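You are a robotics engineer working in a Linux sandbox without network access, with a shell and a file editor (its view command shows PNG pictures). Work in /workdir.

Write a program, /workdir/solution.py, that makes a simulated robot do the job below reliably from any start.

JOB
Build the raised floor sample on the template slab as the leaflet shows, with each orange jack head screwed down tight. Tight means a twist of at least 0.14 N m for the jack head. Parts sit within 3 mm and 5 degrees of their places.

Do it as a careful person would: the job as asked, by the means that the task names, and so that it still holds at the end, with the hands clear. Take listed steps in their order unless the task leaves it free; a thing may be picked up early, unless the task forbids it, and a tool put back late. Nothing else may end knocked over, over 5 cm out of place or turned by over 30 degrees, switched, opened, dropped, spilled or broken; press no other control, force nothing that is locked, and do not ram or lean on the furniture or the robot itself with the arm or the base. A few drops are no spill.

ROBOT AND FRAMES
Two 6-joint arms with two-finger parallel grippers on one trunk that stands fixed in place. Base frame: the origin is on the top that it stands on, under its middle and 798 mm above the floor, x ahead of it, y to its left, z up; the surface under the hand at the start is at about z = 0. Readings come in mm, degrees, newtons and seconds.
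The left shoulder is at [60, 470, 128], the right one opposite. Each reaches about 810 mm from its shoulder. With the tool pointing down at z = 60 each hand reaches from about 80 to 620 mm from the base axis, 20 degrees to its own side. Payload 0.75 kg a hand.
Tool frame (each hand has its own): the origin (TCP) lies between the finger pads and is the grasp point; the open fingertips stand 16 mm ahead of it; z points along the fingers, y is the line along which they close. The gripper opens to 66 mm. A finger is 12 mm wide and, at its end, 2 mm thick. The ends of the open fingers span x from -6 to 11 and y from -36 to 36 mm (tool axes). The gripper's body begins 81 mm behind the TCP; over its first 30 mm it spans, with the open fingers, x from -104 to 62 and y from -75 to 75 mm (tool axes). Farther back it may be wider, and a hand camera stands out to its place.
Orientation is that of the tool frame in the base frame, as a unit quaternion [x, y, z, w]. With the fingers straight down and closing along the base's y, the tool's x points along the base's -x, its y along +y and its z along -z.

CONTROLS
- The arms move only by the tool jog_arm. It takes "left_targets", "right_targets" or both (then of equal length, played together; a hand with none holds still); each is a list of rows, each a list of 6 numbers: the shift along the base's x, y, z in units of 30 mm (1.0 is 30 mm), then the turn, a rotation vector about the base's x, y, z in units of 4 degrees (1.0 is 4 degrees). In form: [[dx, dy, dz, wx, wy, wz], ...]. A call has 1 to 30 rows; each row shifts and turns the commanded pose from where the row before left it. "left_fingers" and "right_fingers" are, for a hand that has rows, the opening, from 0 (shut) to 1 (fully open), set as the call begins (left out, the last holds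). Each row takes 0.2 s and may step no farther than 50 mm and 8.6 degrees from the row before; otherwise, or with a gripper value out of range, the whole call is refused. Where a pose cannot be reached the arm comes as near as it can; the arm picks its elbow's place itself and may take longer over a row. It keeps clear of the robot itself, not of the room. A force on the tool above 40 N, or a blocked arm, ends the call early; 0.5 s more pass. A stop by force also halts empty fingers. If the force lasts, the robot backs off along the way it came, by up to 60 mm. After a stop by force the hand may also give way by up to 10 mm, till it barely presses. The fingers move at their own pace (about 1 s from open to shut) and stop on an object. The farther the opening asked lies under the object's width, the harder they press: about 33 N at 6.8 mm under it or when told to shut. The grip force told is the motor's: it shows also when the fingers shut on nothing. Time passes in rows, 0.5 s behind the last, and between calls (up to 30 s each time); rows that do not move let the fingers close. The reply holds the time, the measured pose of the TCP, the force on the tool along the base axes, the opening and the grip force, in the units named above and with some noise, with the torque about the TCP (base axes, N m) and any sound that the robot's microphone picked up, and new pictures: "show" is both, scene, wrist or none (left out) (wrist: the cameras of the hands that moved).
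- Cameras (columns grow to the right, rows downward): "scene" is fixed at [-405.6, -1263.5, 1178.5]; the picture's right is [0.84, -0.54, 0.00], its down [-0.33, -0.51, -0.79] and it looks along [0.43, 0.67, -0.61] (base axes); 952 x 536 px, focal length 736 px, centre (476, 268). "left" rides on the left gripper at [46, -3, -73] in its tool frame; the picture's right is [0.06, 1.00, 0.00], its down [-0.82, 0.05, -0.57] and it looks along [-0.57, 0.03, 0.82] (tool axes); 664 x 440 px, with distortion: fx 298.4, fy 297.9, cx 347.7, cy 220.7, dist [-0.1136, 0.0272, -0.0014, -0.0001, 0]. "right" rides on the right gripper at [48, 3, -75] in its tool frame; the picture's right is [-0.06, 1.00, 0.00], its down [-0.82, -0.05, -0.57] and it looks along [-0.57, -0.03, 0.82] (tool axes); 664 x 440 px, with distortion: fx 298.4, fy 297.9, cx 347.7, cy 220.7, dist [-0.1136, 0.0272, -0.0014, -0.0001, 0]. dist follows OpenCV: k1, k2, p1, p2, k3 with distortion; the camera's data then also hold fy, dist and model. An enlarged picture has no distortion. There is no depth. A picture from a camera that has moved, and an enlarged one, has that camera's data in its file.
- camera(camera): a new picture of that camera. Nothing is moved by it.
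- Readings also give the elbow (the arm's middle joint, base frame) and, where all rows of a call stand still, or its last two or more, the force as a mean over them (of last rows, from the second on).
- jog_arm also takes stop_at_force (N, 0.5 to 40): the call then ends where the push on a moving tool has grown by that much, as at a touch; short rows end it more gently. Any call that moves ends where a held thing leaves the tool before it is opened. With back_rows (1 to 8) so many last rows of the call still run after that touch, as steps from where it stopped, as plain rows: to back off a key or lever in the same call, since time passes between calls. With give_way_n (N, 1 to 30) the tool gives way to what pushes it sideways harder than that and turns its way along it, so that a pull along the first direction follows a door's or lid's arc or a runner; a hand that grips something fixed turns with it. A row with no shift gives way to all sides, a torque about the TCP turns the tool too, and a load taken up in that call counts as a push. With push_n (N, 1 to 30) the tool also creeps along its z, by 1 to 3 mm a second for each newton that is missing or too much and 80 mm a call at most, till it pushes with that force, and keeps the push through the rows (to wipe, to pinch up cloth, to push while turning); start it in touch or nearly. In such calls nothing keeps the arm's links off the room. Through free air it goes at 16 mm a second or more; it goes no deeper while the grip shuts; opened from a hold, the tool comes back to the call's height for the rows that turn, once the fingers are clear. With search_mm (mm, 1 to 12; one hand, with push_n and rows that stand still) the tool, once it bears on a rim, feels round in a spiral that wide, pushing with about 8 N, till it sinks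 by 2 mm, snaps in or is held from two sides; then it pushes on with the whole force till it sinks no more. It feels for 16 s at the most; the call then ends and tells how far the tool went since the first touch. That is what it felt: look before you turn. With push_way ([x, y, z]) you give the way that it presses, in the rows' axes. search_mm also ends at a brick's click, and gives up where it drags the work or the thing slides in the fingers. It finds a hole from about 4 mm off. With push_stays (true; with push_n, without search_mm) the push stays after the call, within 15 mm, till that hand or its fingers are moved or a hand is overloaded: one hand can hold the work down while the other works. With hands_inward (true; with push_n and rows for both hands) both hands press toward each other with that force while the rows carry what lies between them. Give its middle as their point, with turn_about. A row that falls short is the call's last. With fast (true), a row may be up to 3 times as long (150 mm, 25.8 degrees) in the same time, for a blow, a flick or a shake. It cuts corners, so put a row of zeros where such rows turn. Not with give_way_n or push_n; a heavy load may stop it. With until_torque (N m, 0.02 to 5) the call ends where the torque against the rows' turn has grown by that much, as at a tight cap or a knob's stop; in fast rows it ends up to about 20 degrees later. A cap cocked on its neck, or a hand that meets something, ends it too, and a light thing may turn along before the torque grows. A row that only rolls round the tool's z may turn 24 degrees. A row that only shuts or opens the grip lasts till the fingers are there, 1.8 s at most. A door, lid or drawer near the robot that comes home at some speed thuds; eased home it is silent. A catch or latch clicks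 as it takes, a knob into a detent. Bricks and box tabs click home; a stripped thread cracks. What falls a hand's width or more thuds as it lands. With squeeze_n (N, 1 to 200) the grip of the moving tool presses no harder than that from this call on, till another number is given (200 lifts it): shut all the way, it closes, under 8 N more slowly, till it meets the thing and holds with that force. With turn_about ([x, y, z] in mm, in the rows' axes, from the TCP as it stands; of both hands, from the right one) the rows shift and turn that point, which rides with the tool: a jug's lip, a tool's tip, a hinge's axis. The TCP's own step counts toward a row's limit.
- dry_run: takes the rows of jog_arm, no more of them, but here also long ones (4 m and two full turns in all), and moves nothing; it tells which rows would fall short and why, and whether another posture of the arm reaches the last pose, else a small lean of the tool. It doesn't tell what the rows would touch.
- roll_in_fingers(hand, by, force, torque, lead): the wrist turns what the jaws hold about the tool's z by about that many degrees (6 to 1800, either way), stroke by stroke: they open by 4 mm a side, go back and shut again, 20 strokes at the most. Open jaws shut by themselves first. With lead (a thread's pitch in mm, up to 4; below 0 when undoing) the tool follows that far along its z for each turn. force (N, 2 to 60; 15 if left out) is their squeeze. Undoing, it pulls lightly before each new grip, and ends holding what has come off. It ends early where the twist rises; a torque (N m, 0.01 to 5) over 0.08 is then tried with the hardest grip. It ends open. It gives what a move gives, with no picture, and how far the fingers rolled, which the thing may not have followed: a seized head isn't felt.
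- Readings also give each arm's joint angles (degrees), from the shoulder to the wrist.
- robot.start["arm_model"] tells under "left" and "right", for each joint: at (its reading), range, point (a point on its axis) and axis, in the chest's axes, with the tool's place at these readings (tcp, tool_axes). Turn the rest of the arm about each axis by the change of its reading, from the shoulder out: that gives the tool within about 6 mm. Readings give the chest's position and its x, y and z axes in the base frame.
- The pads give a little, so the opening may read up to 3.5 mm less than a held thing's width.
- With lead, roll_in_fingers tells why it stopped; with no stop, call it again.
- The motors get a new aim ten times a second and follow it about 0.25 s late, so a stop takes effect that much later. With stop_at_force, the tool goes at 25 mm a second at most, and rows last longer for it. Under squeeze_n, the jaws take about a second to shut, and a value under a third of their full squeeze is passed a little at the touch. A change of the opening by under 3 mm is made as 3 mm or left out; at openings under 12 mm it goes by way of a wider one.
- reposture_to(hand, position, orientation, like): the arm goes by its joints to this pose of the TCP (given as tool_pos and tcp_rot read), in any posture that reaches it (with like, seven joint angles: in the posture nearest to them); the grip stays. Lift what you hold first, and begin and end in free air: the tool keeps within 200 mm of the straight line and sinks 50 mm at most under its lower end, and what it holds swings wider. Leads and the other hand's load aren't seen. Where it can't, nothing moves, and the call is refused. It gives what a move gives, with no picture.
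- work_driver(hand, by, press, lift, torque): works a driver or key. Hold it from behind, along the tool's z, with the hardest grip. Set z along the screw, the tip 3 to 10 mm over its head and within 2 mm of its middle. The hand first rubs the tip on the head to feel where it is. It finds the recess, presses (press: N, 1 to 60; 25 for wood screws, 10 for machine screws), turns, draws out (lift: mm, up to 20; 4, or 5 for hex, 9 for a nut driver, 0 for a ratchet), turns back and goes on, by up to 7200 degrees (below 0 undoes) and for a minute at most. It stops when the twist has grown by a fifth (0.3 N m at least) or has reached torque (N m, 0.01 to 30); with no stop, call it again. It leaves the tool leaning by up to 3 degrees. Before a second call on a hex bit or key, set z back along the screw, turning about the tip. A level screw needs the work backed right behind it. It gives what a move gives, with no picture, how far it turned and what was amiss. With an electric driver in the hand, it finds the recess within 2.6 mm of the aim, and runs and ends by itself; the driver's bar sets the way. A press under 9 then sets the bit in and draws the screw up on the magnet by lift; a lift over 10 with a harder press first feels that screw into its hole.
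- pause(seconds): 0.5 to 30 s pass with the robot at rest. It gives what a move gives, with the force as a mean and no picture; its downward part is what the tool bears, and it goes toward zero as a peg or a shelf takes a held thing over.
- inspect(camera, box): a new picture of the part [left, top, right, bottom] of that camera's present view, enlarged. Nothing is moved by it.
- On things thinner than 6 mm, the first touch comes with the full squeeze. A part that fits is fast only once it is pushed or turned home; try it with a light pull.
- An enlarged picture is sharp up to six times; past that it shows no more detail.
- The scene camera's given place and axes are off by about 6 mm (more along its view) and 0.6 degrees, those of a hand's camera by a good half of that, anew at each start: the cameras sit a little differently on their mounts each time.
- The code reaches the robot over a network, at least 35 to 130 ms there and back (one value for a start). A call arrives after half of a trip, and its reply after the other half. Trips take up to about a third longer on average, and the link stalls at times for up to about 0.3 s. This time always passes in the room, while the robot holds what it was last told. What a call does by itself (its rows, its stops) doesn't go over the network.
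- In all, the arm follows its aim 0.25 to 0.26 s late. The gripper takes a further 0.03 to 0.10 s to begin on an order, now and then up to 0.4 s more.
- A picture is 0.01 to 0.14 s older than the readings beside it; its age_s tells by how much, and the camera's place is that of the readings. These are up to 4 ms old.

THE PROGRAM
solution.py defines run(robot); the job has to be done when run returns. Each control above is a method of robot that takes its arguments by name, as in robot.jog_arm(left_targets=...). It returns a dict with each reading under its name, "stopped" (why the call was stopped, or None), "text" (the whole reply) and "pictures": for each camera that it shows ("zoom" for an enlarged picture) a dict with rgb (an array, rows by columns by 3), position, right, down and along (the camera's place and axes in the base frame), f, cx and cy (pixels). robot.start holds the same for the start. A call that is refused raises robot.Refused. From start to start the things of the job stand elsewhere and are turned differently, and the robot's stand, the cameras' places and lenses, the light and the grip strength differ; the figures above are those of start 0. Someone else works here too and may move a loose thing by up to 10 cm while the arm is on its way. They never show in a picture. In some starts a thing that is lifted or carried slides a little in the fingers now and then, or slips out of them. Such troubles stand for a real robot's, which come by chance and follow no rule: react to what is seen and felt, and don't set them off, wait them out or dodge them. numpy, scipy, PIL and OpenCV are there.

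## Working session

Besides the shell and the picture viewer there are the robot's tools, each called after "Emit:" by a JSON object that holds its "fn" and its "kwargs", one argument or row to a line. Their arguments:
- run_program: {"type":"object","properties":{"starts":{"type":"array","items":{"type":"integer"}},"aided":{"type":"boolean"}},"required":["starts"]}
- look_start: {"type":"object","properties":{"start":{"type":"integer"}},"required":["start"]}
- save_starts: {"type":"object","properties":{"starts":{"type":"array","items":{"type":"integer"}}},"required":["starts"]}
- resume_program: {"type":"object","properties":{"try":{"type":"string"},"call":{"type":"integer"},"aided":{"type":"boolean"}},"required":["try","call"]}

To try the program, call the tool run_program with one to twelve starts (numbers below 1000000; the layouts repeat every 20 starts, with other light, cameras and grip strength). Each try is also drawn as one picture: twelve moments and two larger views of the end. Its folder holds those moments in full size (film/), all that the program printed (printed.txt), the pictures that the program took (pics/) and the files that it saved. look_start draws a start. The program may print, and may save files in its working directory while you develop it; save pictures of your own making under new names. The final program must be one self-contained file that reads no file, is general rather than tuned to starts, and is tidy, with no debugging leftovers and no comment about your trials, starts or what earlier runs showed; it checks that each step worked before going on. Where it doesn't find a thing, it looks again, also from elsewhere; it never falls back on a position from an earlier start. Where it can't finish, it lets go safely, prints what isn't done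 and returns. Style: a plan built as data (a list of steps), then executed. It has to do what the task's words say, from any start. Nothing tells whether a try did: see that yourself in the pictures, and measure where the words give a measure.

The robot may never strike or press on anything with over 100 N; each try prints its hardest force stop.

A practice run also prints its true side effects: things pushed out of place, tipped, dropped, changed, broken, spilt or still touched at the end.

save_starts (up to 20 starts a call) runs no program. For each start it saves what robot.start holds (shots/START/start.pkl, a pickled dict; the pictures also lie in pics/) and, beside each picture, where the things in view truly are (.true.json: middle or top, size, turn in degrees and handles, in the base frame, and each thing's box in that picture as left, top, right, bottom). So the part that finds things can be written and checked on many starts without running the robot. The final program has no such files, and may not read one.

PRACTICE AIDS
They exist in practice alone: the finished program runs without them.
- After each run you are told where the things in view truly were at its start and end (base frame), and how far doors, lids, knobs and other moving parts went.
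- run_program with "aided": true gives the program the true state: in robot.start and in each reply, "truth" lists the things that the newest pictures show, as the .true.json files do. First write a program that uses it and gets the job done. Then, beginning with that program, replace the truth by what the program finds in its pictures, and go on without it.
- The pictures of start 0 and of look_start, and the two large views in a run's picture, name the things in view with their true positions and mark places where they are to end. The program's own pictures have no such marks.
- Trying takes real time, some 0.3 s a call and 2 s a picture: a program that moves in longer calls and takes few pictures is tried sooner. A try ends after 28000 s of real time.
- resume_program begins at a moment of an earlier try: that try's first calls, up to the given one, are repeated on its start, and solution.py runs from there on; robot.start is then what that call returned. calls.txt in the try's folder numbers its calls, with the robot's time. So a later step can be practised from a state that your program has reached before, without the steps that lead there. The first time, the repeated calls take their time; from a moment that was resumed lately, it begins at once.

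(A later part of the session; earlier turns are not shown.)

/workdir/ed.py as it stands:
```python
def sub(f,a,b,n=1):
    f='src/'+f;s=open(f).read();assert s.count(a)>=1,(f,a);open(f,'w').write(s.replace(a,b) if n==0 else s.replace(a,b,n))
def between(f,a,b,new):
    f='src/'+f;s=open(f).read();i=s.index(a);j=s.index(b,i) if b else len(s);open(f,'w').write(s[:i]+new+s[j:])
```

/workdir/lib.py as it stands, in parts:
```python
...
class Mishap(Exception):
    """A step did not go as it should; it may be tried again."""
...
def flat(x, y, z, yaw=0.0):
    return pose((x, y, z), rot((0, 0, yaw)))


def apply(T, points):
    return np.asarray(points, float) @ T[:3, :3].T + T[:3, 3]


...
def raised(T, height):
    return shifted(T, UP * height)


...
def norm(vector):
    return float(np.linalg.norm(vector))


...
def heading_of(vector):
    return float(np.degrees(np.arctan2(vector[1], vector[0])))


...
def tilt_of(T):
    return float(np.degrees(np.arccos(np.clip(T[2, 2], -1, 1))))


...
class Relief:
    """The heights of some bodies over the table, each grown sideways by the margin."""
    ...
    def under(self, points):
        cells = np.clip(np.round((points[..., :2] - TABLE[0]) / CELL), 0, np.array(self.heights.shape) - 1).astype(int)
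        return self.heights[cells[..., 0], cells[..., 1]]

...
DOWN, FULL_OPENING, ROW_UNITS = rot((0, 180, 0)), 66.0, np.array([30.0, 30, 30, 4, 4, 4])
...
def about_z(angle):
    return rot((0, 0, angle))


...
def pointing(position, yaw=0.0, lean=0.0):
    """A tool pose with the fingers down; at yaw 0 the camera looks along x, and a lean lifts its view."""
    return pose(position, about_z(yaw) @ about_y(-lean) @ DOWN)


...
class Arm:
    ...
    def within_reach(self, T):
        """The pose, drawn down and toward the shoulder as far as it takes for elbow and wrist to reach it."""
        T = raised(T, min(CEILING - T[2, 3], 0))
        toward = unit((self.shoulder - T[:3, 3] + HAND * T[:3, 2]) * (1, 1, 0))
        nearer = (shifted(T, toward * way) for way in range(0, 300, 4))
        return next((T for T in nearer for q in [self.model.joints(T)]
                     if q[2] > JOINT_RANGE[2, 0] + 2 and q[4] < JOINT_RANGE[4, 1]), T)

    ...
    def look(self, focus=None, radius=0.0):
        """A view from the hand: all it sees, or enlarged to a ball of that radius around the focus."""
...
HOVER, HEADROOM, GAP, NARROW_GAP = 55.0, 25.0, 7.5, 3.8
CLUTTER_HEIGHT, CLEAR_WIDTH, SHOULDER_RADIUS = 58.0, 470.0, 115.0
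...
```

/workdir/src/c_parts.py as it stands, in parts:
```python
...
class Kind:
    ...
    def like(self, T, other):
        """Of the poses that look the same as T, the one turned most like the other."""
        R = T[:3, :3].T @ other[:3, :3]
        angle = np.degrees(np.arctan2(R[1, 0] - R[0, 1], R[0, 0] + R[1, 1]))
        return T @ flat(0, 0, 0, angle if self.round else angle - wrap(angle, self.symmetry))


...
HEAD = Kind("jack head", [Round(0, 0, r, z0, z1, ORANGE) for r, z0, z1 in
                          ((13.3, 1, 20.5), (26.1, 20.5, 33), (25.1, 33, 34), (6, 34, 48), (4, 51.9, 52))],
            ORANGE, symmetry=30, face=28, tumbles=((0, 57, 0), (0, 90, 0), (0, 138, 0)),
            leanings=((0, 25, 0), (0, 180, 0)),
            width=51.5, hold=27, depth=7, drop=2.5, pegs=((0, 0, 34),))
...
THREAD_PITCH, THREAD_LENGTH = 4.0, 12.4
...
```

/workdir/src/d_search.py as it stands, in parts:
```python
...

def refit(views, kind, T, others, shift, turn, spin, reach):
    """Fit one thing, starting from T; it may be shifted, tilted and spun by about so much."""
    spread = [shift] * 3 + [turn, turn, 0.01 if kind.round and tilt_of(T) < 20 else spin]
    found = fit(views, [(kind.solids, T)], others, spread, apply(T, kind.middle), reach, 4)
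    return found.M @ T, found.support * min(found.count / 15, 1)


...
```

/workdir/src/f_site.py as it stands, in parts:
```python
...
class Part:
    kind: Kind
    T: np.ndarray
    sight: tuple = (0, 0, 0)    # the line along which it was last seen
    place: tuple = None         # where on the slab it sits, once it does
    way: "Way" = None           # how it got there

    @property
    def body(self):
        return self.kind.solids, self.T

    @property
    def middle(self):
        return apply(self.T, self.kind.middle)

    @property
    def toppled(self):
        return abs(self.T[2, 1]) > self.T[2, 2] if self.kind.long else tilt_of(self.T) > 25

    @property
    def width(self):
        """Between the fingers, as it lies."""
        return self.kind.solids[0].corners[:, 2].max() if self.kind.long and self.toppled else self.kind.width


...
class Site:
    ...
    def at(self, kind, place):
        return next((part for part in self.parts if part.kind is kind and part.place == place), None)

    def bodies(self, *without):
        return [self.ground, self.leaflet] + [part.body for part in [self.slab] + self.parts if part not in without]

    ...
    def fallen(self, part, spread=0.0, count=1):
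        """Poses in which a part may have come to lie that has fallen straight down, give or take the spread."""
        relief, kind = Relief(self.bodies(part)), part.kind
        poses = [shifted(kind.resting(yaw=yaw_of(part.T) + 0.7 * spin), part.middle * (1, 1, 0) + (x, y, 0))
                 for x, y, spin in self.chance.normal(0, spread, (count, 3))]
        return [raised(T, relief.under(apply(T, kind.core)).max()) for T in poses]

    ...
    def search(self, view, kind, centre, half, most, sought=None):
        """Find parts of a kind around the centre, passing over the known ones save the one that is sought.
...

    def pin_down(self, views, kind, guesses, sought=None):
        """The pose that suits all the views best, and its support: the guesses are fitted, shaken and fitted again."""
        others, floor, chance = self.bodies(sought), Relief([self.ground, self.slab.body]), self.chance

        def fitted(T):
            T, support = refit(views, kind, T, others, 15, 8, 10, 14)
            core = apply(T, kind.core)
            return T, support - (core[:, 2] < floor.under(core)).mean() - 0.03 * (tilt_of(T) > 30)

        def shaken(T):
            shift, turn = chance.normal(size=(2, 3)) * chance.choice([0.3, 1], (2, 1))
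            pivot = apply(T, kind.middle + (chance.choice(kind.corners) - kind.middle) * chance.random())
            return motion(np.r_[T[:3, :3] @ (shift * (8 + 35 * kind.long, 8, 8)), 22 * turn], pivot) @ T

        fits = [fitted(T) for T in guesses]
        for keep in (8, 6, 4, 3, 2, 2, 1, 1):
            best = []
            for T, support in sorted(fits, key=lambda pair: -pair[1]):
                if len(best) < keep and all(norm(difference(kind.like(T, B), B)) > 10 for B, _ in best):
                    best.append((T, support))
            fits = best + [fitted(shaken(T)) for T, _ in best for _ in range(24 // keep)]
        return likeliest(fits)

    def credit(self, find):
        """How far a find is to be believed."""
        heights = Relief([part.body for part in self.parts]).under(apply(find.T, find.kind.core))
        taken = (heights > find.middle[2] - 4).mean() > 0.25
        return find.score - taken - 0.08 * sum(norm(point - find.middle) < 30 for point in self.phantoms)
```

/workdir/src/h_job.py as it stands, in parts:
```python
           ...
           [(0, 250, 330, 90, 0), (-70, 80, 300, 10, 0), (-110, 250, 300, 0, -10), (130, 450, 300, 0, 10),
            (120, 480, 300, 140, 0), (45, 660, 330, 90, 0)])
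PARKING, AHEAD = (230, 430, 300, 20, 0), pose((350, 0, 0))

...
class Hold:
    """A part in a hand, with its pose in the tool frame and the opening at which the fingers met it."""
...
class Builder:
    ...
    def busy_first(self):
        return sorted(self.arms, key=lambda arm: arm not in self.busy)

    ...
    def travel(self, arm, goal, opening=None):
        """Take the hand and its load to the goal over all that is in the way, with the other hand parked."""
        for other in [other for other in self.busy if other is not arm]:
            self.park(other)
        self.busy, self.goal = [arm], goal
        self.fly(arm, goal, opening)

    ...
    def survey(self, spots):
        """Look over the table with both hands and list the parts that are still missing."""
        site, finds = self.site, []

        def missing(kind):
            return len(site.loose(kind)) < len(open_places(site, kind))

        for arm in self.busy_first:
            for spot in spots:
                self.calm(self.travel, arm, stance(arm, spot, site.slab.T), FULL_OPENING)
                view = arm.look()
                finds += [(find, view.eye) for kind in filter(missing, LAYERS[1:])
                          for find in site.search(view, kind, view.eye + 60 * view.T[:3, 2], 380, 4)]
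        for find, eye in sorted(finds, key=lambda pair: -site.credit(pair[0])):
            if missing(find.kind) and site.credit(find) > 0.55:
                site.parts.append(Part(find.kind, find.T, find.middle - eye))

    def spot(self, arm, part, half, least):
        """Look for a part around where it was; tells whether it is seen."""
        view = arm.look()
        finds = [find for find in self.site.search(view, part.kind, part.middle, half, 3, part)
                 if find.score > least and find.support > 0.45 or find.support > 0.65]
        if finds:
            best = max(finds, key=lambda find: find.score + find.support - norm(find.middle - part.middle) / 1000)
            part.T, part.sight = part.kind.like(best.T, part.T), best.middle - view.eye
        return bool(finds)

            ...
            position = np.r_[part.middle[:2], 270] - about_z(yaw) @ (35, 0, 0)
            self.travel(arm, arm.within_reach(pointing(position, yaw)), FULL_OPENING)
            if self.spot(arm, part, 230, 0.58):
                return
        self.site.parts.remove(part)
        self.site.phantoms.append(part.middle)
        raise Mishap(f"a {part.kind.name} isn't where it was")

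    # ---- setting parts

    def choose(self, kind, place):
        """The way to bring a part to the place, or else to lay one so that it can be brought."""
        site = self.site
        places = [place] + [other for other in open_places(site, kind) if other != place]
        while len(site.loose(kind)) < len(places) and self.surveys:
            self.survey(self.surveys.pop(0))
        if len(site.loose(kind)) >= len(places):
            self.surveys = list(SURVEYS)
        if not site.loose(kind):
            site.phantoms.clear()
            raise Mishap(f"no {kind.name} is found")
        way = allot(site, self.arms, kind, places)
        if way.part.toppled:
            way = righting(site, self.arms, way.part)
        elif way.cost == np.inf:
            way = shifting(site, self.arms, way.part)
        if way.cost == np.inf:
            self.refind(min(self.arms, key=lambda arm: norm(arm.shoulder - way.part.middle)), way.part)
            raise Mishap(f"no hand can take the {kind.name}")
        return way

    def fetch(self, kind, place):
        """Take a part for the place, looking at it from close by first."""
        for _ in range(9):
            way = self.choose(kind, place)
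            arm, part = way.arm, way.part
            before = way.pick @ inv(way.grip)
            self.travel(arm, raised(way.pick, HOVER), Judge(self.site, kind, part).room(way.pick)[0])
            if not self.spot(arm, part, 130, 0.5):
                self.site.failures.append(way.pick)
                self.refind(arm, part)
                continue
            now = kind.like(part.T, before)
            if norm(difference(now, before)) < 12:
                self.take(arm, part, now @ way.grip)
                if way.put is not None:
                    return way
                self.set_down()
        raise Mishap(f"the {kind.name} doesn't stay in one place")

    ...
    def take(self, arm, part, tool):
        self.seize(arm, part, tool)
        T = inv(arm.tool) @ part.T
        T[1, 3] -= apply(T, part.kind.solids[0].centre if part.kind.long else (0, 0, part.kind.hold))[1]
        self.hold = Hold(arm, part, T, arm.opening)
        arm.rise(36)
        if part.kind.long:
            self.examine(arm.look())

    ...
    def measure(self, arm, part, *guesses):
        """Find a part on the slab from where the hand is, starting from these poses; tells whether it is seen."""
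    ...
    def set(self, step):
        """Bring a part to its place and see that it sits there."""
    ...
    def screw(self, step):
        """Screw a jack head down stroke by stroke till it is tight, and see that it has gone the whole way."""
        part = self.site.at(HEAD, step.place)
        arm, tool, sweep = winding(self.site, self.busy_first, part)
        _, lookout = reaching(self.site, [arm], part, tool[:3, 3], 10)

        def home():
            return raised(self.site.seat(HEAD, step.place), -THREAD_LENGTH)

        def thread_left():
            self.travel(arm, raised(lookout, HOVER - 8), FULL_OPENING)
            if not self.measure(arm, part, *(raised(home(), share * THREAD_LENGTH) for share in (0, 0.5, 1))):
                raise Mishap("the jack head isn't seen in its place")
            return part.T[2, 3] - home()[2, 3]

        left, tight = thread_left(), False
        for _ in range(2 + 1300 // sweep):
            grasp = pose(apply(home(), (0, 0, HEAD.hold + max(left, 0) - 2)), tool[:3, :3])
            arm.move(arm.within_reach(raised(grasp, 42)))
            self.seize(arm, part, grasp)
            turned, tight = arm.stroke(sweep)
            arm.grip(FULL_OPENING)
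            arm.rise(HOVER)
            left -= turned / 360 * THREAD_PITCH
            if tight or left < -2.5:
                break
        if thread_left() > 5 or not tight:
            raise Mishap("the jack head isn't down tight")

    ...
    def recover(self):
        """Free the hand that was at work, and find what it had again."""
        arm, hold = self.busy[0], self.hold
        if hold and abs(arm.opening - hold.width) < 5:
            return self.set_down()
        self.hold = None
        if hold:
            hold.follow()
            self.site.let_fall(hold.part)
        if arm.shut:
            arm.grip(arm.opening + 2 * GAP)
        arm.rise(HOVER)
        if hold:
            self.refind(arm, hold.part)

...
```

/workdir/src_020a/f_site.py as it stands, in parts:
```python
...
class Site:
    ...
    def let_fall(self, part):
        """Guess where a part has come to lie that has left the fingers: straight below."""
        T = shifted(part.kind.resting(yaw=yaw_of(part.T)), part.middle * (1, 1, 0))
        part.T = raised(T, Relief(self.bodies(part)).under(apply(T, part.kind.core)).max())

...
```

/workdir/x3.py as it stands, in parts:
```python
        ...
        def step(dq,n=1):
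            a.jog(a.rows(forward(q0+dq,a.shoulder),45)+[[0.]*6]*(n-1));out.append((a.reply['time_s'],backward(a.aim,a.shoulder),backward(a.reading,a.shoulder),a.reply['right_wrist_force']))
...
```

```bash
cd /workdir; cat src/e_arm.py; cat t78.py; cat devtail.py; cat x_drop.py
```

```text
# ---------------------------------------------------------------- arms

UPPER_ARM, FOREARM, HAND = np.array([60.0, 0.0, 300.0]), 300.0, 200.0
JOINT_RANGE = np.array([(-172, 172), (-100, 67), (33, 164), (-172, 172), (12, 123), (-170, 170)], float)
DOWN, FULL_OPENING, ROW_UNITS = rot((0, 180, 0)), 66.0, np.array([30.0, 30, 30, 4, 4, 4])
CEILING = 335.0             # above this height a hand can hardly point down
JOINT_STIFFNESS = 4800.0    # N mm for each degree, at the shoulder and the elbow
PRELOAD = 14.0              # N that keep a foot in its pocket while its head is turned
FREE_TWIST, TIGHT_TWIST = 0.11, 0.33    # N m as the wrist reads them, its own friction included


def about_y(angle):
    return rot((0, angle, 0))


def about_z(angle):
    return rot((0, 0, angle))


def forward(q, shoulder):
    """The tool's pose at the joint angles q."""
    upper = about_z(q[0]) @ about_y(q[1])
    lower = upper @ about_y(q[2])
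    hand = lower @ about_z(q[3]) @ about_y(q[4]) @ about_z(q[5])
    return pose(shoulder + upper @ UPPER_ARM + FOREARM * lower[:, 2] + HAND * hand[:, 2], hand)


def backward(T, shoulder):
    """Joint angles for a pose of the tool, elbow up; out of reach, those of the stretched arm."""
    wrist = T[:3, 3] - HAND * T[:3, 2] - shoulder
    upper, bend = norm(UPPER_ARM), np.degrees(np.arctan2(UPPER_ARM[0], UPPER_ARM[2]))
    span = min(norm(wrist), upper + FOREARM)
    at_shoulder, at_elbow = np.degrees(np.arccos(np.clip([
        (upper ** 2 + span ** 2 - FOREARM ** 2) / (2 * upper * span),
        (upper ** 2 + FOREARM ** 2 - span ** 2) / (2 * upper * FOREARM)], -1, 1)))
    heading, slope = np.degrees([np.arctan2(wrist[1], wrist[0]), np.arctan2(norm(wrist[:2]), wrist[2])])
    q = [heading, slope - at_shoulder - bend, 180 - at_elbow + bend]
    R = (about_z(q[0]) @ about_y(q[1] + q[2])).T @ T[:3, :3]
    return np.r_[q, np.degrees([np.arctan2(R[1, 2], R[0, 2]), np.arccos(np.clip(R[2, 2], -1, 1)),
                                np.arctan2(R[2, 1], -R[2, 0])])]


def pointing(position, yaw=0.0, lean=0.0):
    """A tool pose with the fingers down; at yaw 0 the camera looks along x, and a lean lifts its view."""
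    return pose(position, about_z(yaw) @ about_y(-lean) @ DOWN)


def drawn_back(tool, distance):
    """The pose moved upward within the plane of the fingers."""
    return shifted(tool, distance * unit(UP - tool[2, 1] * tool[:3, 1]))


@dataclass
class Sighting:
    """Where a view shows the slab in its camera's frame, how surely, and how well the edges bear that out."""
    view: View
    slab: np.ndarray
    weight: np.ndarray
    support: float


class Calibration:
    """How an arm differs from its readings: joint offsets, the place of its base, the camera's mount."""

    SPREAD = np.array([1.0, 1.0, 1.0, 4.0, 3.0, 4.0, 100, 100, 3, 0.5, 0.5, 10, 3.5, 3.5, 6.0, 0.4, 0.4, 0.4])

    def __init__(self, values, shoulder, mount):
        self.values, self.shoulder, self.offsets = values, shoulder, values[:6]
        self.base, self.camera = motion(values[6:12], shoulder), mount @ pose(values[12:15], rot(values[15:]))

    def tool(self, reading):
        return self.base @ forward(backward(reading, self.shoulder) + self.offsets, self.shoulder)

    def joints(self, T):
        return backward(inv(self.base) @ T, self.shoulder) - self.offsets


class Arm:
    """One arm with its camera. Poses are true ones: the calibration turns them into readings and back."""

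    def __init__(self, robot, name):
        self.robot, self.name, self.side = robot, name, 1 if name == "left" else -1
        self.shoulder = np.array([60.0, 470.0 * self.side, 128.0])
        self.take(robot.start)
        hangs = norm(rotvec(self.reading[:3, :3] @ DOWN.T)) < 3     # then it is commanded straight down, and sags
        self.aim = pose(self.reading[:3, 3], DOWN) if hangs else self.reading
        self.lens = robot.start["pictures"][name]
        self.mount = inv(self.reading) @ View(self.lens).T
        self.shut = False
        self.forget()

    def forget(self):
        self.model = Calibration(np.zeros(len(Calibration.SPREAD)), self.shoulder, self.mount)
        self.sightings, self.fingertips, self.gains = [], None, np.ones(3)

    def take(self, reply):
        turn = Rotation.from_quat(reply[self.name + "_tcp_rot"]).as_matrix()
        self.reading = pose(reply[self.name + "_tool_pos"], turn)
        self.opening, self.thrust = reply[self.name + "_grip_width"], reply[self.name + "_wrist_force"][2]
        self.twist, self.reply = reply[self.name + "_torque"][2], reply

    @property
    def tool(self):
        return self.model.tool(self.reading)

    @property
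    def command(self):
        return self.model.tool(self.aim)

    def leeway(self, T):
        """How far the joint nearest to its limit stays from it; below zero the pose is out of reach."""
        q = self.model.joints(T)
        return float(min((q - JOINT_RANGE[:, 0]).min(), (JOINT_RANGE[:, 1] - q).min()))

    def within_reach(self, T):
        """The pose, drawn down and toward the shoulder as far as it takes for elbow and wrist to reach it."""
        T = raised(T, min(CEILING - T[2, 3], 0))
        toward = unit((self.shoulder - T[:3, 3] + HAND * T[:3, 2]) * (1, 1, 0))
        nearer = (shifted(T, toward * way) for way in range(0, 300, 4))
        return next((T for T in nearer for q in [self.model.joints(T)]
                     if q[2] > JOINT_RANGE[2, 0] + 2 and q[4] < JOINT_RANGE[4, 1]), T)

    def readings(self, start, goal, pace):
        """Readings on the straight way from one to the true goal, the wrist rolling the way its joint allows."""
        ends = [start, forward(self.model.joints(goal), self.shoulder)]
        rolls = [backward(T, self.shoulder)[5] for T in ends]
        first, last = (T[:3, :3] @ about_z(-roll) for T, roll in zip(ends, rolls))
        swing, shift = rotvec(last @ first.T), ends[1][:3, 3] - start[:3, 3]
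        for count in itertools.count(max(1, int(np.ceil(norm(shift) / pace)))):
            way = [pose(start[:3, 3] + s * shift, rot(swing * s) @ first @ about_z(np.interp(s, (0, 1), rolls)))
                   for s in np.linspace(0, 1, count + 1)]
            if max(norm(difference(b, a)[3:]) for a, b in zip(way, way[1:])) <= min(8.4, 1 + pace / 4):
                return way[1:]

    def jog(self, steps, opening=None, **options):
        """Shift and turn the command by these steps, one to a row; tells whether no awaited torque has ended them."""
        if opening is not None:
            options[self.name + "_fingers"], self.shut = float(np.clip(opening / FULL_OPENING, 0, 1)), opening == 0
        for first in range(0, len(steps), 30):
            some = np.array(steps[first:first + 30], float)
            self.take(self.robot.jog_arm(**{self.name + "_targets": (some / ROW_UNITS).tolist()}, **options))
            for step in some:
                self.aim = nudged(self.aim, step)
            why = self.reply["stopped"]
            if why or any("out of reach" in key for key in self.reply):
                short, self.aim = norm(difference(self.aim, self.reading)), self.reading
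                if why and "until_torque" in options and "torque" in why:
                    return False
                if why or short > 20:
                    raise Mishap(f"the {self.name} arm stopped: {why or 'out of reach'}")
        return True

    def move(self, *poses, pace=45.0, rest=0, **options):
        """Go through the poses in straight lines, pace mm to a row."""
        way = [self.aim]
        for T in poses:
            way += self.readings(way[-1], T, pace)
        return self.jog([difference(b, a) for a, b in zip(way, way[1:])] + [np.zeros(6)] * rest, **options)

    def grip(self, opening):
        self.jog([np.zeros(6)], opening)

    def rise(self, height):
        clear = drawn_back(self.command, height / 2)
        self.move(*map(self.within_reach, (clear, raised(clear, height / 2))), pace=14, rest=1)

    def descend(self, goal):
        """Come down on the goal through free air in stages, making up for the lag that each one shows."""
        bias = np.zeros(6)
        for height in (38, 20, 8, 0, 0, 0):
            stage = self.within_reach(drawn_back(goal, height))
            self.move(self.within_reach(nudged(stage, bias)), pace=9)
            miss = difference(self.tool, stage)
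            if height < 30 and miss[2] > 6 and self.thrust > 8:
                raise Mishap("the fingers met something")
            if height == 0 and miss[2] < 1.2:
                break
            bias -= 0.8 * np.clip(miss, -10, 10)

    def lower(self, goal, rim, push, lever=30.0):
        """Feel down toward the goal, steering while above the rim, till the tool bears with the push.

        The lever is how far from the tool the aim matters. Tells how far above the goal it has stopped.
        """
        bias, free, dawdles = difference(self.command, goal) * (0, 0, 1, 0, 0, 0), [], 0
        self.move(self.within_reach(nudged(goal, bias)), pace=20)
        for _ in range(60):
            miss = difference(self.tool, goal)
            above = miss[2] - rim
            if above > 2 and self.thrust < 6 or not free:
                free.append(self.thrust)
            if self.thrust - np.median(free[-6:]) > push + 4 * (above > 3) or miss[2] < -4:
                break
            step = np.clip((above - 4) / 3, 2, 7)
            if above > -1:
                bias -= np.clip(miss, -3, 3) * (0.7, 0.7, 0, 0.5, 0.5, 0.5)
                if above < 5 and norm(miss[:2]) + lever * np.radians(abs(miss[5])) > 1.3 and dawdles < 6:
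                    step, dawdles = 0.7, dawdles + 1
            bias[2] -= step
            self.move(nudged(goal, bias), pace=8)
        return miss[2]

    def bear(self, force):
        """Bend shoulder and elbow alone, so that a tool that is held up presses straight down with that much more."""
        q = backward(self.aim, self.shoulder)
        levers = norm((self.reading[:3, 3] - self.shoulder)[:2]), FOREARM * np.sin(np.radians(q[1] + q[2]))
        q[1:3] += force * np.array(levers) / JOINT_STIFFNESS
        self.jog([difference(forward(q, self.shoulder), self.aim) / 3] * 3)

    def turn(self, angle, **options):
        """Turn the tool clockwise about the upright, the command keeping its lead on it."""
        start, lead = self.tool, difference(self.command, self.tool)
        angles = np.linspace(0, angle, 1 + int(np.ceil(angle / 5)))[1:]
        return self.move(*(nudged(nudged(start, np.r_[np.zeros(5), -a]), lead) for a in angles), **options)

    def stroke(self, sweep):
        """Screw what the fingers hold on by up to sweep degrees, in small steps wherever it may resist.

        Tells how far it went, and whether it has become tight.
        """
        start, turned, easy = yaw_of(self.tool), 0.0, 0
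        self.bear(PRELOAD)
        for _ in range(50):
            easy = easy + 1 if self.twist < FREE_TWIST else 0
            if easy < 4:
                self.turn(3)
            elif not self.turn(sweep - turned, until_torque=0.15):
                self.bear(PRELOAD)
                easy = 0
            turned = wrap(start - yaw_of(self.tool) - sweep / 2) + sweep / 2
            if self.twist > TIGHT_TWIST or turned > sweep - 4:
                break
        tight = self.twist > TIGHT_TWIST
        self.bear(-0.6 * PRELOAD)
        return turned, tight

    def look(self, focus=None, radius=0.0):
        """A view from the hand: all it sees, or enlarged to a ball of that radius around the focus."""
        size = np.array(self.lens["rgb"].shape[1::-1])
        centre, half = size / 2, size / 2
        if focus is not None:
            local = apply(inv(self.tool @ self.model.camera), focus)
            half = size / 2 * np.clip(self.lens["f"] * radius / local[2] / (size[1] / 2), 0.2, 1)
            centre = (self.lens["cx"], self.lens["cy"]) + self.lens["f"] * local[:2] / local[2]
            centre = np.clip(centre, half, size - half)
        box = [int(round(v)) for v in np.r_[centre - half, centre + half]]
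        return self.view_of(self.robot.inspect(camera=self.name, box=box)["pictures"]["zoom"])

    def view_of(self, picture):
        view = View(picture, self.gains)
        view.reading, view.T = self.reading, self.tool @ self.model.camera
        view.blind = [(finger_cover(self.opening), inv(self.model.camera))]
        return view

    def balance(self, view):
        """Set the camera's colour gains so that the grey fingers look grey."""
        pixels = np.mgrid[8:view.size[0]:8, 8:view.size[1]:8].reshape(2, -1).T
        fingers = [(finger_wedges(self.opening, 70, -1.5), view.T @ inv(self.model.camera))]
        colours = view.sample(pixels[cast(fingers, view.eye, view.rays(pixels))[3] >= 0][None])[0]
        gains = self.gains * COLOURS[FINGER] / (np.median(colours, axis=0) + 1)
        self.gains = gains / gains.mean()

    def sight_fingers(self, views):
        """Find the open fingertips in the view that shows them best; this ties the camera to the hand."""
        tips = finger_wedges(self.opening, 22)
        for tip in tips:
            tip.lines = [line for line in tip.lines if max(line[0][2], line[1][2]) > FINGERTIP[2] - 1]
        behind = [([box((-300, 300), (-300, 300), (100, 110), PINE, False)], np.eye(4))]
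        for view in views:
            view.T, view.blind = self.mount, []
        found = max((fit([view], [(tips, np.eye(4))], behind, [4, 4, 7, 0.4, 0.4, 0.4], view.eye, 10)
                     for view in views), key=lambda found: found.support)
        if found.support < 0.45:
            raise Mishap(f"the {self.name} camera doesn't show the fingertips")
        self.fingertips = apply(inv(self.mount) @ found.M, FINGERTIP)

    def sight_slab(self, view, slab, others, doubt=0):
        """Fit the slab in a view near where the calibration puts it, or with the camera turned by up to doubt."""
        camera = self.model.tool(view.reading) @ self.model.camera

        def fitted(camera, spread, pivot, reach):
            view.T = camera
            found = fit([view], [(SLAB.solids, slab)], others, np.repeat(spread, 3), pivot, reach)
            return found, inv(found.M) @ camera

        if doubt:
            turns = itertools.product(np.arange(-doubt, doubt + 1, 3), repeat=2)
            eye, reach = camera[:3, 3], 3 + 0.035 * norm((camera - slab)[:3, 3])
            rough = [fitted(camera @ pose(rotation=rot((*turn, 0))), (6, 2), eye, reach)[1] for turn in turns]
            _, camera = max((fitted(T, (20, 5), slab[:3, 3], 4) for T in rough), key=lambda pair: pair[0].support)
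        found, camera = fitted(camera, (20, 5) if doubt else (4, 0.4), slab[:3, 3], 3 if doubt else 5)
        covariance = np.linalg.inv(found.information + 1e-3 * np.eye(6)) + np.diag(np.square([0.2] * 3 + [0.06] * 3))
        return Sighting(view, inv(camera) @ slab, np.linalg.cholesky(np.linalg.inv(covariance)).T,
                        found.support * min(found.count / 40, 1))

    def calibrate(self, slab):
        """Find the calibration that agrees with the sightings, trusting less those that the others speak against."""
        sightings = [sighting for sighting in self.sightings if sighting.support > 0.5]

        def misses(model):
            return np.reshape([s.weight @ difference(model.tool(s.view.reading) @ model.camera @ s.slab, slab)
                               for s in sightings], (-1, 6))

        def misfit(values, trust):
            model = Calibration(values, self.shoulder, self.mount)
            tips = [] if self.fingertips is None else (apply(model.camera, self.fingertips) - FINGERTIP) / 0.4
            return np.r_[values / Calibration.SPREAD, (trust * misses(model)).ravel(), tips]

        trust = 1.0
        for _ in range(4):
            values = least_squares(misfit, self.model.values, method="lm", args=(trust,)).x
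            self.model = Calibration(values, self.shoulder, self.mount)
            trust = 1 / np.hypot(1, np.linalg.norm(misses(self.model), axis=1, keepdims=True) / 2.5)
        return int((trust > 0.4).sum())
import sys,pickle,time,dv,cv2,numpy as np
from lib import *
np.set_printoptions(suppress=True,precision=0,linewidth=220)
C=pickle.load(open('drops.pkl','rb'));C[40]['yaw']=-41;C[44]['yaw']=49
def site_of(c):
    s=Site(c['ground']);s.slab.T=c['slab'];s.parts=[Part(LAYERS[k],T,place=p) for k,T,p in c['parts']];s.failures=[np.eye(4)];return s
def show(fs,n=4): return ' | '.join('%.2f(%.2f) %s t%d'%(f.score,f.support,f.middle,tilt_of(f.T)) for f in sorted(fs,key=lambda f:-f.score)[:n])
if __name__=='__main__':
  ims=[]
  for i in map(int,sys.argv[1].split(',')):
    c=C[i];s=site_of(c);k=LAYERS[c['kind']];F=[];t=time.time();print(i,c['name'],k.name)
    for v in c['views']:
        fs=s.search(v,k,c['centre'],230,3);F+=fs;print('    ',show(fs,2))
    t1=time.time();ph=Part(k,flat(*c['centre'],c.get('yaw',0)));T,sup=s.pin_down(c['views'],k,[f.T for f in F]+s.fallen(ph,40,40));R=[Find(k,T,sup,sup)];print('  =>',show(R),'%.0f+%.0fs'%(t1-t,time.time()-t1),flush=True)
    for v in c['views']:
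        im=dv.draw(v,[(k.solids,R[0].T)],s.bodies(),3) if R else v.image.astype(np.uint8);cv2.putText(im,str(i),(5,20),0,.7,(255,255,0),2);ims.append(im)
  dv.mont(ims,4,sys.argv[2],.75)


# ================= dev harness
import time as wall, pickle, base64, zlib, traceback, sys
np.set_printoptions(suppress=True,precision=1,linewidth=220)
LOG=[];_f=None;MAXCALLS=1800;MAXWALL=5400;MAXSTOPS=10;STOPS=[];T0=wall.time();NOW=[0.];RESUME=None;UNTIL=99;BASE=0
class Watchdog(BaseException): pass
def note(*a):
    global _f
    if _f is None: _f=open('notes.txt','w')
    print('[%d t%.0f w%.0f]'%(BASE+len(LOG),NOW[0],wall.time()-T0),*[round(float(x),2) if isinstance(x,(float,np.floating)) else x for x in a],file=_f,flush=True)
class Logged:
    def __init__(s,robot): s._r=robot;s.start=robot.start;s.Refused=robot.Refused
    def __getattr__(s,name):
        f=getattr(s._r,name)
        def call(**k):
            if len(LOG)>MAXCALLS or len(STOPS)>MAXSTOPS or wall.time()-T0>MAXWALL: raise Watchdog()
            w=wall.time();r=f(**k);NOW[0]=r.get('time_s',NOW[0])
            if 'force' in str(r.get('stopped')): STOPS.append(1)
            d={a:b for a,b in r.items() if a not in('pictures','arm_model')};d['wall']=wall.time()-w
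            LOG.append((BASE+len(LOG)+1,name,k,d,{c:{a:b for a,b in p.items() if a!='rgb'} for c,p in r.get('pictures',{}).items()}))
            e={k:v for k,v in r.items() if k not in('stopped','text','time_s','pictures','truth','chest position','chest axes') and not k.startswith(('left_','right_')) and 'allow a turn' not in k}
            if name!='inspect' and (r.get('stopped') or e): note('   !',name,r.get('stopped'),e)
            return r
        return call
def P6(T): return np.r_[T[:3,3],tilt_of(T),yaw_of(T)]
def spy(owner,name,after,before=None):
    f=getattr(owner,name) if owner else globals()[name]
    def g(*a,**k):
        if before: before(*a,**k)
        r=f(*a,**k)
        if after: after(r,*a,**k)
        return r
    setattr(owner,name,g) if owner else globals().__setitem__(name,g)
def lean(T): return 180-tilt_of(T)
spy(Arm,'sight_slab',lambda r,a,*_:note('  slab',a.name,r[1].support,int(r[1].count)))
spy(Arm,'sight_fingers',lambda r,a,*_:note('  fingers',[(round(f.support,2),*difference(f.M,np.eye(4))[:3].round(1).tolist()) for f in _lf]))
spy(Builder,'gauge',lambda r,b,*_:[note('cal',a.name,a.model.values,'n',len(a.sightings),'slab',P6(b.site.slab.T)) for a in b.arms])
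spy(Builder,'survey',lambda r,b,*_:note('  has',sum(p.place is None for p in b.site.parts),' | '.join('%s %s t%d'%(p.kind.name[-6:],p.middle[:2].round(),tilt_of(p.T)) for p in b.site.parts if p.place is None)))
spy(Site,'search',lambda r,s,v,k,*_:note('   search',k.name,' | '.join('%.2f(%.2f) %s t%d'%(f.score,f.support,f.middle.round(),tilt_of(f.T)) for f in r if f.score>.45)))
spy(None,'allot',lambda w,*_:note('  way',w.cost,w.arm.name,P6(w.part.T),'lean',lean(w.pick),lean(w.put),'yaw',round(wrap(yaw_of(w.pick)+180)),round(wrap(yaw_of(w.put)+180)),'grip',w.grip[:3,3],'leeway',w.arm.leeway(w.pick),w.arm.leeway(w.put)))
spy(None,'righting',lambda w,*_:note('  righting',w.cost,w.arm.name,'lean',lean(w.pick),lean(w.grip)))
spy(None,'shifting',lambda w,*_:note('  shifting',w.cost,w.arm.name))
spy(None,'reaching',lambda r,*_:note('  reaching',r[0].name,P6(r[1])))
spy(None,'setting_down',lambda r,s,a,p,h,o:note('  setting_down',r[0],r[1] is not None and (P6(r[1]@h),lean(r[1]))))
spy(Arm,'descend',lambda r,a,g:note('  down',difference(a.tool,g),'F',a.thrust))
spy(Builder,'take',lambda r,b,a,*_:note('  took',a.opening,a.reply[a.name+'_gripper_force']))
_ex=[0]
spy(Builder,'examine',lambda r,b,v:note('  held',r,difference(inv(_ex[0])@b.hold.T,np.eye(4)),'w',b.hold.arm.opening),lambda b,v:_ex.__setitem__(0,b.hold.T))
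_in=[0]
spy(None,'refit',lambda r,v,k,T,*_:_in[0] or note('    refit',k.name,r[1],difference(r[0],T)))
spy(None,'search',lambda *a,**k:_in.__setitem__(0,0),lambda *a,**k:_in.__setitem__(0,1))
_lf=[]
spy(None,'fit',lambda r,*a,**k:(_lf.append(r),_lf.__setitem__(slice(None),_lf[-6:])))
spy(Site,'locate',lambda r,s,v,p:note('    locate',[(round(f.support,2),int(f.count)) for f in _lf[-2:]],'slab',P6(s.slab.T),'corr',np.r_[apply(r,p.middle)-p.middle,rotvec(r)]),lambda *a:_lf.clear())
_hist=[]
spy(Arm,'jog',lambda r,a,*_,**k:_hist.append((a.tool,a.thrust)))
spy(Arm,'lower',lambda r,a,g,*_:note('  lower',r,' '.join('%.1f,%.1f,%.1f,%.1f:%.0f'%(*difference(T,g)[[0,1,2,5]],F) for T,F in _hist[-14:])),lambda *a:_hist.clear())
spy(Builder,'measure',lambda r,b,a,p,*g:note('  measured',r,p.kind.name,P6(inv(b.site.slab.T)@p.T)))
spy(None,'winding',lambda r,*_:note('  winding',r[0].name,P6(r[1]),r[2]))
_tw=[]
spy(Arm,'turn',lambda r,a,ang,**k:_tw.append('%d:%.2f,%.0f,%.1f'%(a.reply[a.name+'_joint angles'][6],a.twist,a.thrust,a.tool[2,3])))
spy(Arm,'stroke',lambda r,a,*_:note('  stroke',r[0],r[1],'w',a.opening,' '.join(_tw)),lambda a,*_:(_tw.clear(),_tw.append('z%.1f'%a.tool[2,3])))
spy(Builder,'press',None,lambda *a:note('  press'))
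spy(Builder,'set_down',None,lambda *a:note('  set_down'))
spy(Builder,'refind',None,lambda *a:note('  refind'))
def print(*a,_p=print,**k):
    if 'file' not in k: note('MISHAP',*a,[(round(f.support,2),int(f.count)) for f in _lf[-2:]])
    _p(*a,**k)
def snapshot(b):
    return dict(arms=[(a.model.values,a.mount,a.aim,a.gains,{k:v for k,v in a.lens.items() if k!='rgb'}) for a in b.arms],busy=[b.arms.index(a) for a in b.busy],
                ground=b.site.ground[1],slab=b.site.slab.T,parts=[(LAYERS.index(p.kind),p.T,p.sight,p.place,p.way and (b.arms.index(p.way.arm),p.way.put)) for p in b.site.parts],call=BASE+len(LOG))
def restore(b,s):
    for a,(v,m,aim,g,lens) in zip(b.arms,s['arms']): a.mount=m;a.model=Calibration(v,a.shoulder,m);a.aim=aim;a.gains=g
    b.busy=[b.arms[i] for i in s['busy']];b.site=Site(s['ground']);b.site.slab.T=s['slab'];b.site.parts=[Part(LAYERS[k],T,si,pl,w and Way(0,arm=b.arms[w[0]],put=w[1])) for k,T,si,pl,w in s['parts']]
SNAPS={};_attempt=Builder.attempt
def attempt(b,step):
    global BASE
    i=[s is step for s in PLAN].index(True)
    if RESUME:
        if i<RESUME['step']: return True
        if i==RESUME['step']: restore(b,RESUME);BASE=RESUME['call']
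    if i>=UNTIL: return True
    if b.site: SNAPS[i]=dict(snapshot(b),step=i)
    note('STEP',i,step);ok=_attempt(b,step)
    return ok
Builder.attempt=attempt
_run=run
def run(robot):
    if RESUME:
        robot.start['pictures']={n:dict(a[4],rgb=np.zeros((440,664,3),np.uint8)) for n,a in zip(('right','left'),RESUME['arms'])}
    try: _run(Logged(robot))
    except BaseException: print(traceback.format_exc()[-700:])
    finally:
        note('END');pickle.dump(LOG,open('log.pkl','wb'));pickle.dump(SNAPS,open('snaps.pkl','wb'))

# ---- dev only: let go of the load on its way, to practise the recovery
import random
RND=random.Random();ARMED=[None];DROPS=[0];PD={'jack foot':.3,'jack head':.3,'batten':.65,'floorboard':.65}
_ins=Builder.insert;_jog=Arm.jog
def insert(b,way,place):
    k=way.part.kind;n=DROPS.count(k.name)
    ARMED[0]=(RND.uniform(.3,1.),b) if RND.random()<PD[k.name]*.8**n and n<3 else None
    try: return _ins(b,way,place)
    finally: ARMED[0]=None
def jog(a,steps,opening=None,**k):
    if not ARMED[0] or ARMED[0][1].hold is None or ARMED[0][1].hold.arm is not a: return _jog(a,steps,opening,**k)
    (f,b),ARMED[0]=ARMED[0],None;n=max(1,int(f*(len(steps)-1)));w=a.opening
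    _jog(a,steps[:n]);b.hold.follow();DROPS.append(b.hold.part.kind.name);note('FORCED DROP',f,P6(inv(b.site.slab.T)@b.hold.part.T))
    _jog(a,list(steps[n:n+1])+[np.zeros(6)],66 if w<45 else w+12);_jog(a,[np.zeros(6)],0)
    raise Mishap('forced drop')
Builder.insert=insert;Arm.jog=jog;MAXCALLS=1900;MAXWALL=3900
```

```bash
cd /workdir; cat > e1.py <<'EOF'
from ed import *
sub('src/d_search.py','''def refit(views, kind, T, others, shift, turn, spin, reach):
    """Fit one thing, starting from T; it may be shifted, tilted and spun by about so much."""''','''def refit(views, kind, T, others, shift, turn, spin, reach, enough=15):
    """Fit one thing, starting from T; it may be shifted, tilted and spun by about so much.

    Gives the pose and its support, which is less if not enough points of its edges are seen.
    """''')
sub('src/d_search.py','min(found.count / 15, 1)','min(found.count / enough, 1)')
sub('src/f_site.py','others, 15, 8, 10, 14)','others, 15, 8, 10, 14, 0.42 * kind.radius * len(views))')
sub('src/h_job.py','            self.site.let_fall(hold.part)','            hold.part.T = self.site.fallen(hold.part)[0]')
EOF
python3 e1.py; ./build.sh; export OMP_NUM_THREADS=1; (python3 t78.py 22,16,4,34 v_c.png > o1.txt &  python3 t78.py 40,44,36,25,19 v_d.png > o2.txt; wait); cat o1.txt o2.txt
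```

```text
22 019/105@776 floorboard
     0.38(0.35) [202. -37. 109.] t18 | 0.29(0.17) [205. -37.  99.] t27
     0.40(0.37) [201. -66. 103.] t11 | 0.40(0.38) [202. -67. 109.] t15
  => 0.85(0.85) [377.  35.  77.] t13 16+16s
16 019/100@926 floorboard
     0.61(0.69) [333. -74.  99.] t42 | 0.60(0.68) [332. -75. 102.] t42
     0.65(0.74) [332. -75. 102.] t42 | 0.64(0.74) [332. -75. 102.] t42
  => 0.86(0.86) [397.  12.  82.] t24 18+18s
4 018/73@660 floorboard
     0.63(0.69) [402. -71. 128.] t17 | 0.62(0.68) [402. -71. 127.] t16
     0.53(0.71) [401. -71. 128.] t16 | 0.52(0.71) [401. -72. 129.] t17
  => 0.69(0.69) [401. -72. 129.] t17 22+19s
34 019/112@812 floorboard
     0.66(0.73) [248. -63.  86.] t57 | 0.66(0.72) [248. -63.  86.] t57
     0.62(0.72) [248. -63.  86.] t57 | 0.58(0.63) [250. -63.  88.] t58
  => 0.65(0.70) [248. -63.  87.] t57 14+15s
40 019/114@728 batten
     
     
  => 0.81(0.81) [359.  68.  56.] t0 16+13s
44 019/118@808 batten
     0.52(0.79) [ 373. -153.   56.] t90 | 0.41(0.50) [ 365. -153.   61.] t1
     0.49(0.78) [ 373. -153.   56.] t90
  => 0.72(0.77) [ 370. -151.   69.] t90 15+12s
36 019/113@92 jack foot
     0.56(0.51) [393.  30.  64.] t11 | 0.56(0.47) [399.  24.  52.] t3
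     0.63(0.60) [397.  24.  54.] t4 | 0.63(0.61) [397.  24.  55.] t4
  => 0.60(0.60) [397.  25.  56.] t5 5+8s
25 019/110@221 jack foot
     0.59(0.56) [ 406. -301.   50.] t25 | 0.56(0.59) [ 410. -302.   37.] t31
     0.52(0.54) [ 410. -302.   41.] t31 | 0.45(0.34) [ 410. -300.   37.] t10
  => 0.48(0.53) [ 410. -302.   38.] t31 7+9s
19 019/103@385 jack head
     0.73(0.79) [366.  28.  62.] t54 | 0.73(0.79) [366.  28.  62.] t54
     
  => 0.71(0.76) [365.  28.  62.] t54 1+7s
Traceback (most recent call last):
  File "/workdir/e1.py", line 2, in <module>
    sub('src/d_search.py','''def refit(views, kind, T, others, shift, turn, spin, reach):
    ~~~^^^^^^^^^^^^^^^^^^^^^^^^^^^^^^^^^^^^^^^^^^^^^^^^^^^^^^^^^^^^^^^^^^^^^^^^^^^^^^^^^^
        """Fit one thing, starting from T; it may be shifted, tilted and spun by about so much."""''','''def refit(views, kind, T, others, shift, turn, spin, reach, enough=15):
        ^^^^^^^^^^^^^^^^^^^^^^^^^^^^^^^^^^^^^^^^^^^^^^^^^^^^^^^^^^^^^^^^^^^^^^^^^^^^^^^^^^^^^^^^^^^^^^^^^^^^^^^^^^^^^^^^^^^^^^^^^^^^^^^^^^^^^^^^^^^^^^^^^^^^^^^^^^^^^^^^^^^^^^^^
    ...<2 lines>...
        Gives the pose and its support, which is less if not enough points of its edges are seen.
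        ^^^^^^^^^^^^^^^^^^^^^^^^^^^^^^^^^^^^^^^^^^^^^^^^^^^^^^^^^^^^^^^^^^^^^^^^^^^^^^^^^^^^^^^^^
        """''')
        ^^^^^^^
  File "/workdir/ed.py", line 2, in sub
    f='src/'+f;s=open(f).read();assert s.count(a)>=1,(f,a);open(f,'w').write(s.replace(a,b) if n==0 else s.replace(a,b,n))
                 ~~~~^^^
FileNotFoundError: [Errno 2] No such file or directory: 'src/src/d_search.py'
```

```bash
cd /workdir; sed -i "s#'src/#'#g" e1.py; python3 e1.py; cat > e2.py <<'EOF'
from ed import *
between('h_job.py','    def spot(self, arm, part, half, least):','    # ---- setting parts','''    def spot(self, arm, part):
        """Look for a part from close by; tells whether it is seen."""
        view = arm.look()

        def way_to(find):
            return norm(find.middle - part.middle)

        finds = [find for find in self.site.search(view, part.kind, part.middle, 130, 3, part) if find.support > 0.65
                 or find.support > 0.45 and (find.score > 0.5 or self.site.failures and way_to(find) < 6)]
        if finds:
            part.seen(max(finds, key=lambda find: find.score + find.support - way_to(find) / 1000).T, view)
        return bool(finds)

    def refind(self, arm, part):
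        """Look for a part from higher up and from several sides; one that isn't seen is struck off the list."""
        site, views, finds = self.site, [], []
        for turn, back in LOOKOUTS:
            yaw = heading_of(part.middle - arm.shoulder) - arm.side * turn
            position = np.r_[part.middle[:2], 270] - about_z(yaw) @ (back, 0, 0)
            self.travel(arm, arm.within_reach(pointing(position, yaw)), FULL_OPENING)
            views.append(arm.look())
            finds += site.search(views[-1], part.kind, part.middle, 230, 3, part)
            for find in sorted(finds, key=lambda find: -find.score):
                if site.credit(find, part) > 0.72:
                    return part.seen(find.T, views[-1])
        T, support = site.pin_down(views, part, [find.T for find in finds] + site.fallen(part, 45, 40))
        if support < 0.42:
            site.strike_off(part)
            raise Mishap(f"a {part.kind.name} isn't where it was")
        part.seen(T, views[0])

''')
sub('h_job.py','if not self.spot(arm, part, 130, 0.5):','if not self.spot(arm, part):')
sub('h_job.py','PARKING, AHEAD =','''LOOKOUTS = [(0, 35), (45, 60), (-40, 130)]    # yaw from the line of the arm, and distance from the part that is sought
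PARKING, AHEAD =''')
sub('h_job.py','(120, 480, 300, 140, 0), (45, 660, 330, 90, 0)])','(120, 480, 300, 140, 0), (45, 660, 330, 90, 0), (-150, 200, 300, 160, 0)])')
sub('h_job.py','''            if missing(find.kind) and site.credit(find) > 0.55:
''','''            if (missing(find.kind) and site.credit(find) > 0.55
                    and all(norm((find.middle - arm.shoulder)[:2]) > SHOULDER_RADIUS for arm in self.arms)):
''')
sub('h_job.py','''            site.phantoms.clear()
            raise Mishap(f"no {kind.name} is found")
''','''            site.phantoms.clear()
            site.parts.append(Part(kind, site.slab.T @ flat(0, 0, 0, site.chance.uniform(0, 180))))
            self.refind(self.busy_first[-1], site.parts[-1])
''')
sub('h_job.py','''        if way.cost == np.inf:
            self.refind(min(self.arms, key=lambda arm: norm(arm.shoulder - way.part.middle)), way.part)
            raise Mishap(f"no hand can take the {kind.name}")
''','''        way.part.tries += 1
        if way.part.tries > 5:
            site.strike_off(way.part)
            raise Mishap(f"a {kind.name} can't be taken")
        if way.cost == np.inf:
            self.refind(min(self.arms, key=lambda arm: norm(arm.shoulder - way.part.middle)), way.part)
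            raise Mishap(f"no hand can take the {kind.name}")
''')
sub('h_job.py','''        self.hold = Hold(arm, part, T, arm.opening)
''','''        self.hold, part.tries = Hold(arm, part, T, arm.opening), 0
''')
sub('h_job.py','''        part = self.site.at(HEAD, step.place)
        arm, tool, sweep =''','''        if not self.site.at(HEAD, step.place):
            self.set(step)
        part = self.site.at(HEAD, step.place)
        arm, tool, sweep =''')
sub('h_job.py','''            self.travel(arm, raised(lookout, HOVER - 8), FULL_OPENING)
            if not self.measure(arm, part, *(raised(home(), share * THREAD_LENGTH) for share in (0, 0.5, 1))):
                raise Mishap("the jack head isn't seen in its place")
            return part.T[2, 3] - home()[2, 3]
''','''            for height in (HOVER - 8, HOVER + 15, HOVER + 40):
                self.travel(arm, arm.within_reach(raised(lookout, height)), FULL_OPENING)
                if self.measure(arm, part, *(raised(home(), share * THREAD_LENGTH) for share in (0, 0.5, 1))):
                    return part.T[2, 3] - home()[2, 3]
            part.place = None
            raise Mishap("the jack head isn't seen in its place")
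''')
sub('f_site.py','''    way: "Way" = None           # how it got there
''','''    way: "Way" = None           # how it got there
    tries: int = 0              # how often a hand has gone for it since it was last held

    def seen(self, T, view):
        self.T = self.kind.like(T, self.T)
        self.sight = self.middle - view.eye
''')
sub('f_site.py','''    def bodies(self, *without):''','''    def strike_off(self, part):
        self.parts.remove(part)
        self.phantoms.append(part.middle)

    def bodies(self, *without):''')
between('f_site.py','    def pin_down(self, views, kind, guesses, sought=None):','        def shaken(T):','''    def pin_down(self, views, part, guesses):
        """The pose that suits all the views best, and its support: the guesses are fitted, shaken and fitted again."""
        kind, others, floor, chance = part.kind, self.bodies(part), Relief([self.ground, self.slab.body]), self.chance

        def fitted(T):
            T, support = refit(views, kind, T, others, 15, 8, 10, 14, 0.42 * kind.radius * len(views))
            core = apply(T, kind.core)
            return T, support - (core[:, 2] < floor.under(core)).mean() - 0.03 * (tilt_of(T) > 30) - self.doubt(core[-1])

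''')
between('f_site.py','    def credit(self, find):',None,'''    def doubt(self, point):
        return 0.08 * sum(norm(phantom - point) < 30 for phantom in self.phantoms)

    def credit(self, find, *without):
        """How far a find is to be believed."""
        heights = Relief([part.body for part in self.parts if part not in without]).under(apply(find.T, find.kind.core))
        return find.score - ((heights > find.middle[2] - 4).mean() > 0.25) - self.doubt(find.middle)
''')
sub('t78.py' if 0 else 'f_site.py','','') if 0 else 0
EOF
python3 e2.py; ./build.sh; sed -i 's/s.pin_down(c\[.views.\],k,/s.pin_down(c["views"],ph,/' t78.py; export OMP_NUM_THREADS=1; (python3 t78.py 22,16,4,34 v_c.png > o1.txt &  python3 t78.py 40,44,36,25,19 v_d.png > o2.txt; wait); grep -v '^    ' o1.txt o2.txt
```

```text
o1.txt:22 019/105@776 floorboard
o1.txt:  => 0.64(0.69) [224. -52.  74.] t51 17+15s
o1.txt:16 019/100@926 floorboard
o1.txt:  => 0.74(0.74) [351.  -4. 120.] t1 16+18s
o1.txt:4 018/73@660 floorboard
o1.txt:  => 0.69(0.69) [401. -72. 129.] t17 20+19s
o1.txt:34 019/112@812 floorboard
o1.txt:  => 0.65(0.70) [248. -63.  87.] t57 16+18s
o2.txt:40 019/114@728 batten
o2.txt:  => 0.81(0.81) [359.  68.  56.] t0 17+13s
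o2.txt:44 019/118@808 batten
o2.txt:  => 0.73(0.78) [ 373. -153.   55.] t90 15+12s
o2.txt:36 019/113@92 jack foot
o2.txt:  => 0.60(0.60) [397.  25.  56.] t5 5+6s
o2.txt:25 019/110@221 jack foot
o2.txt:  => 0.48(0.53) [ 410. -302.   38.] t31 5+8s
o2.txt:19 019/103@385 jack head
o2.txt:  => 0.71(0.76) [365.  28.  62.] t54 1+7s
```

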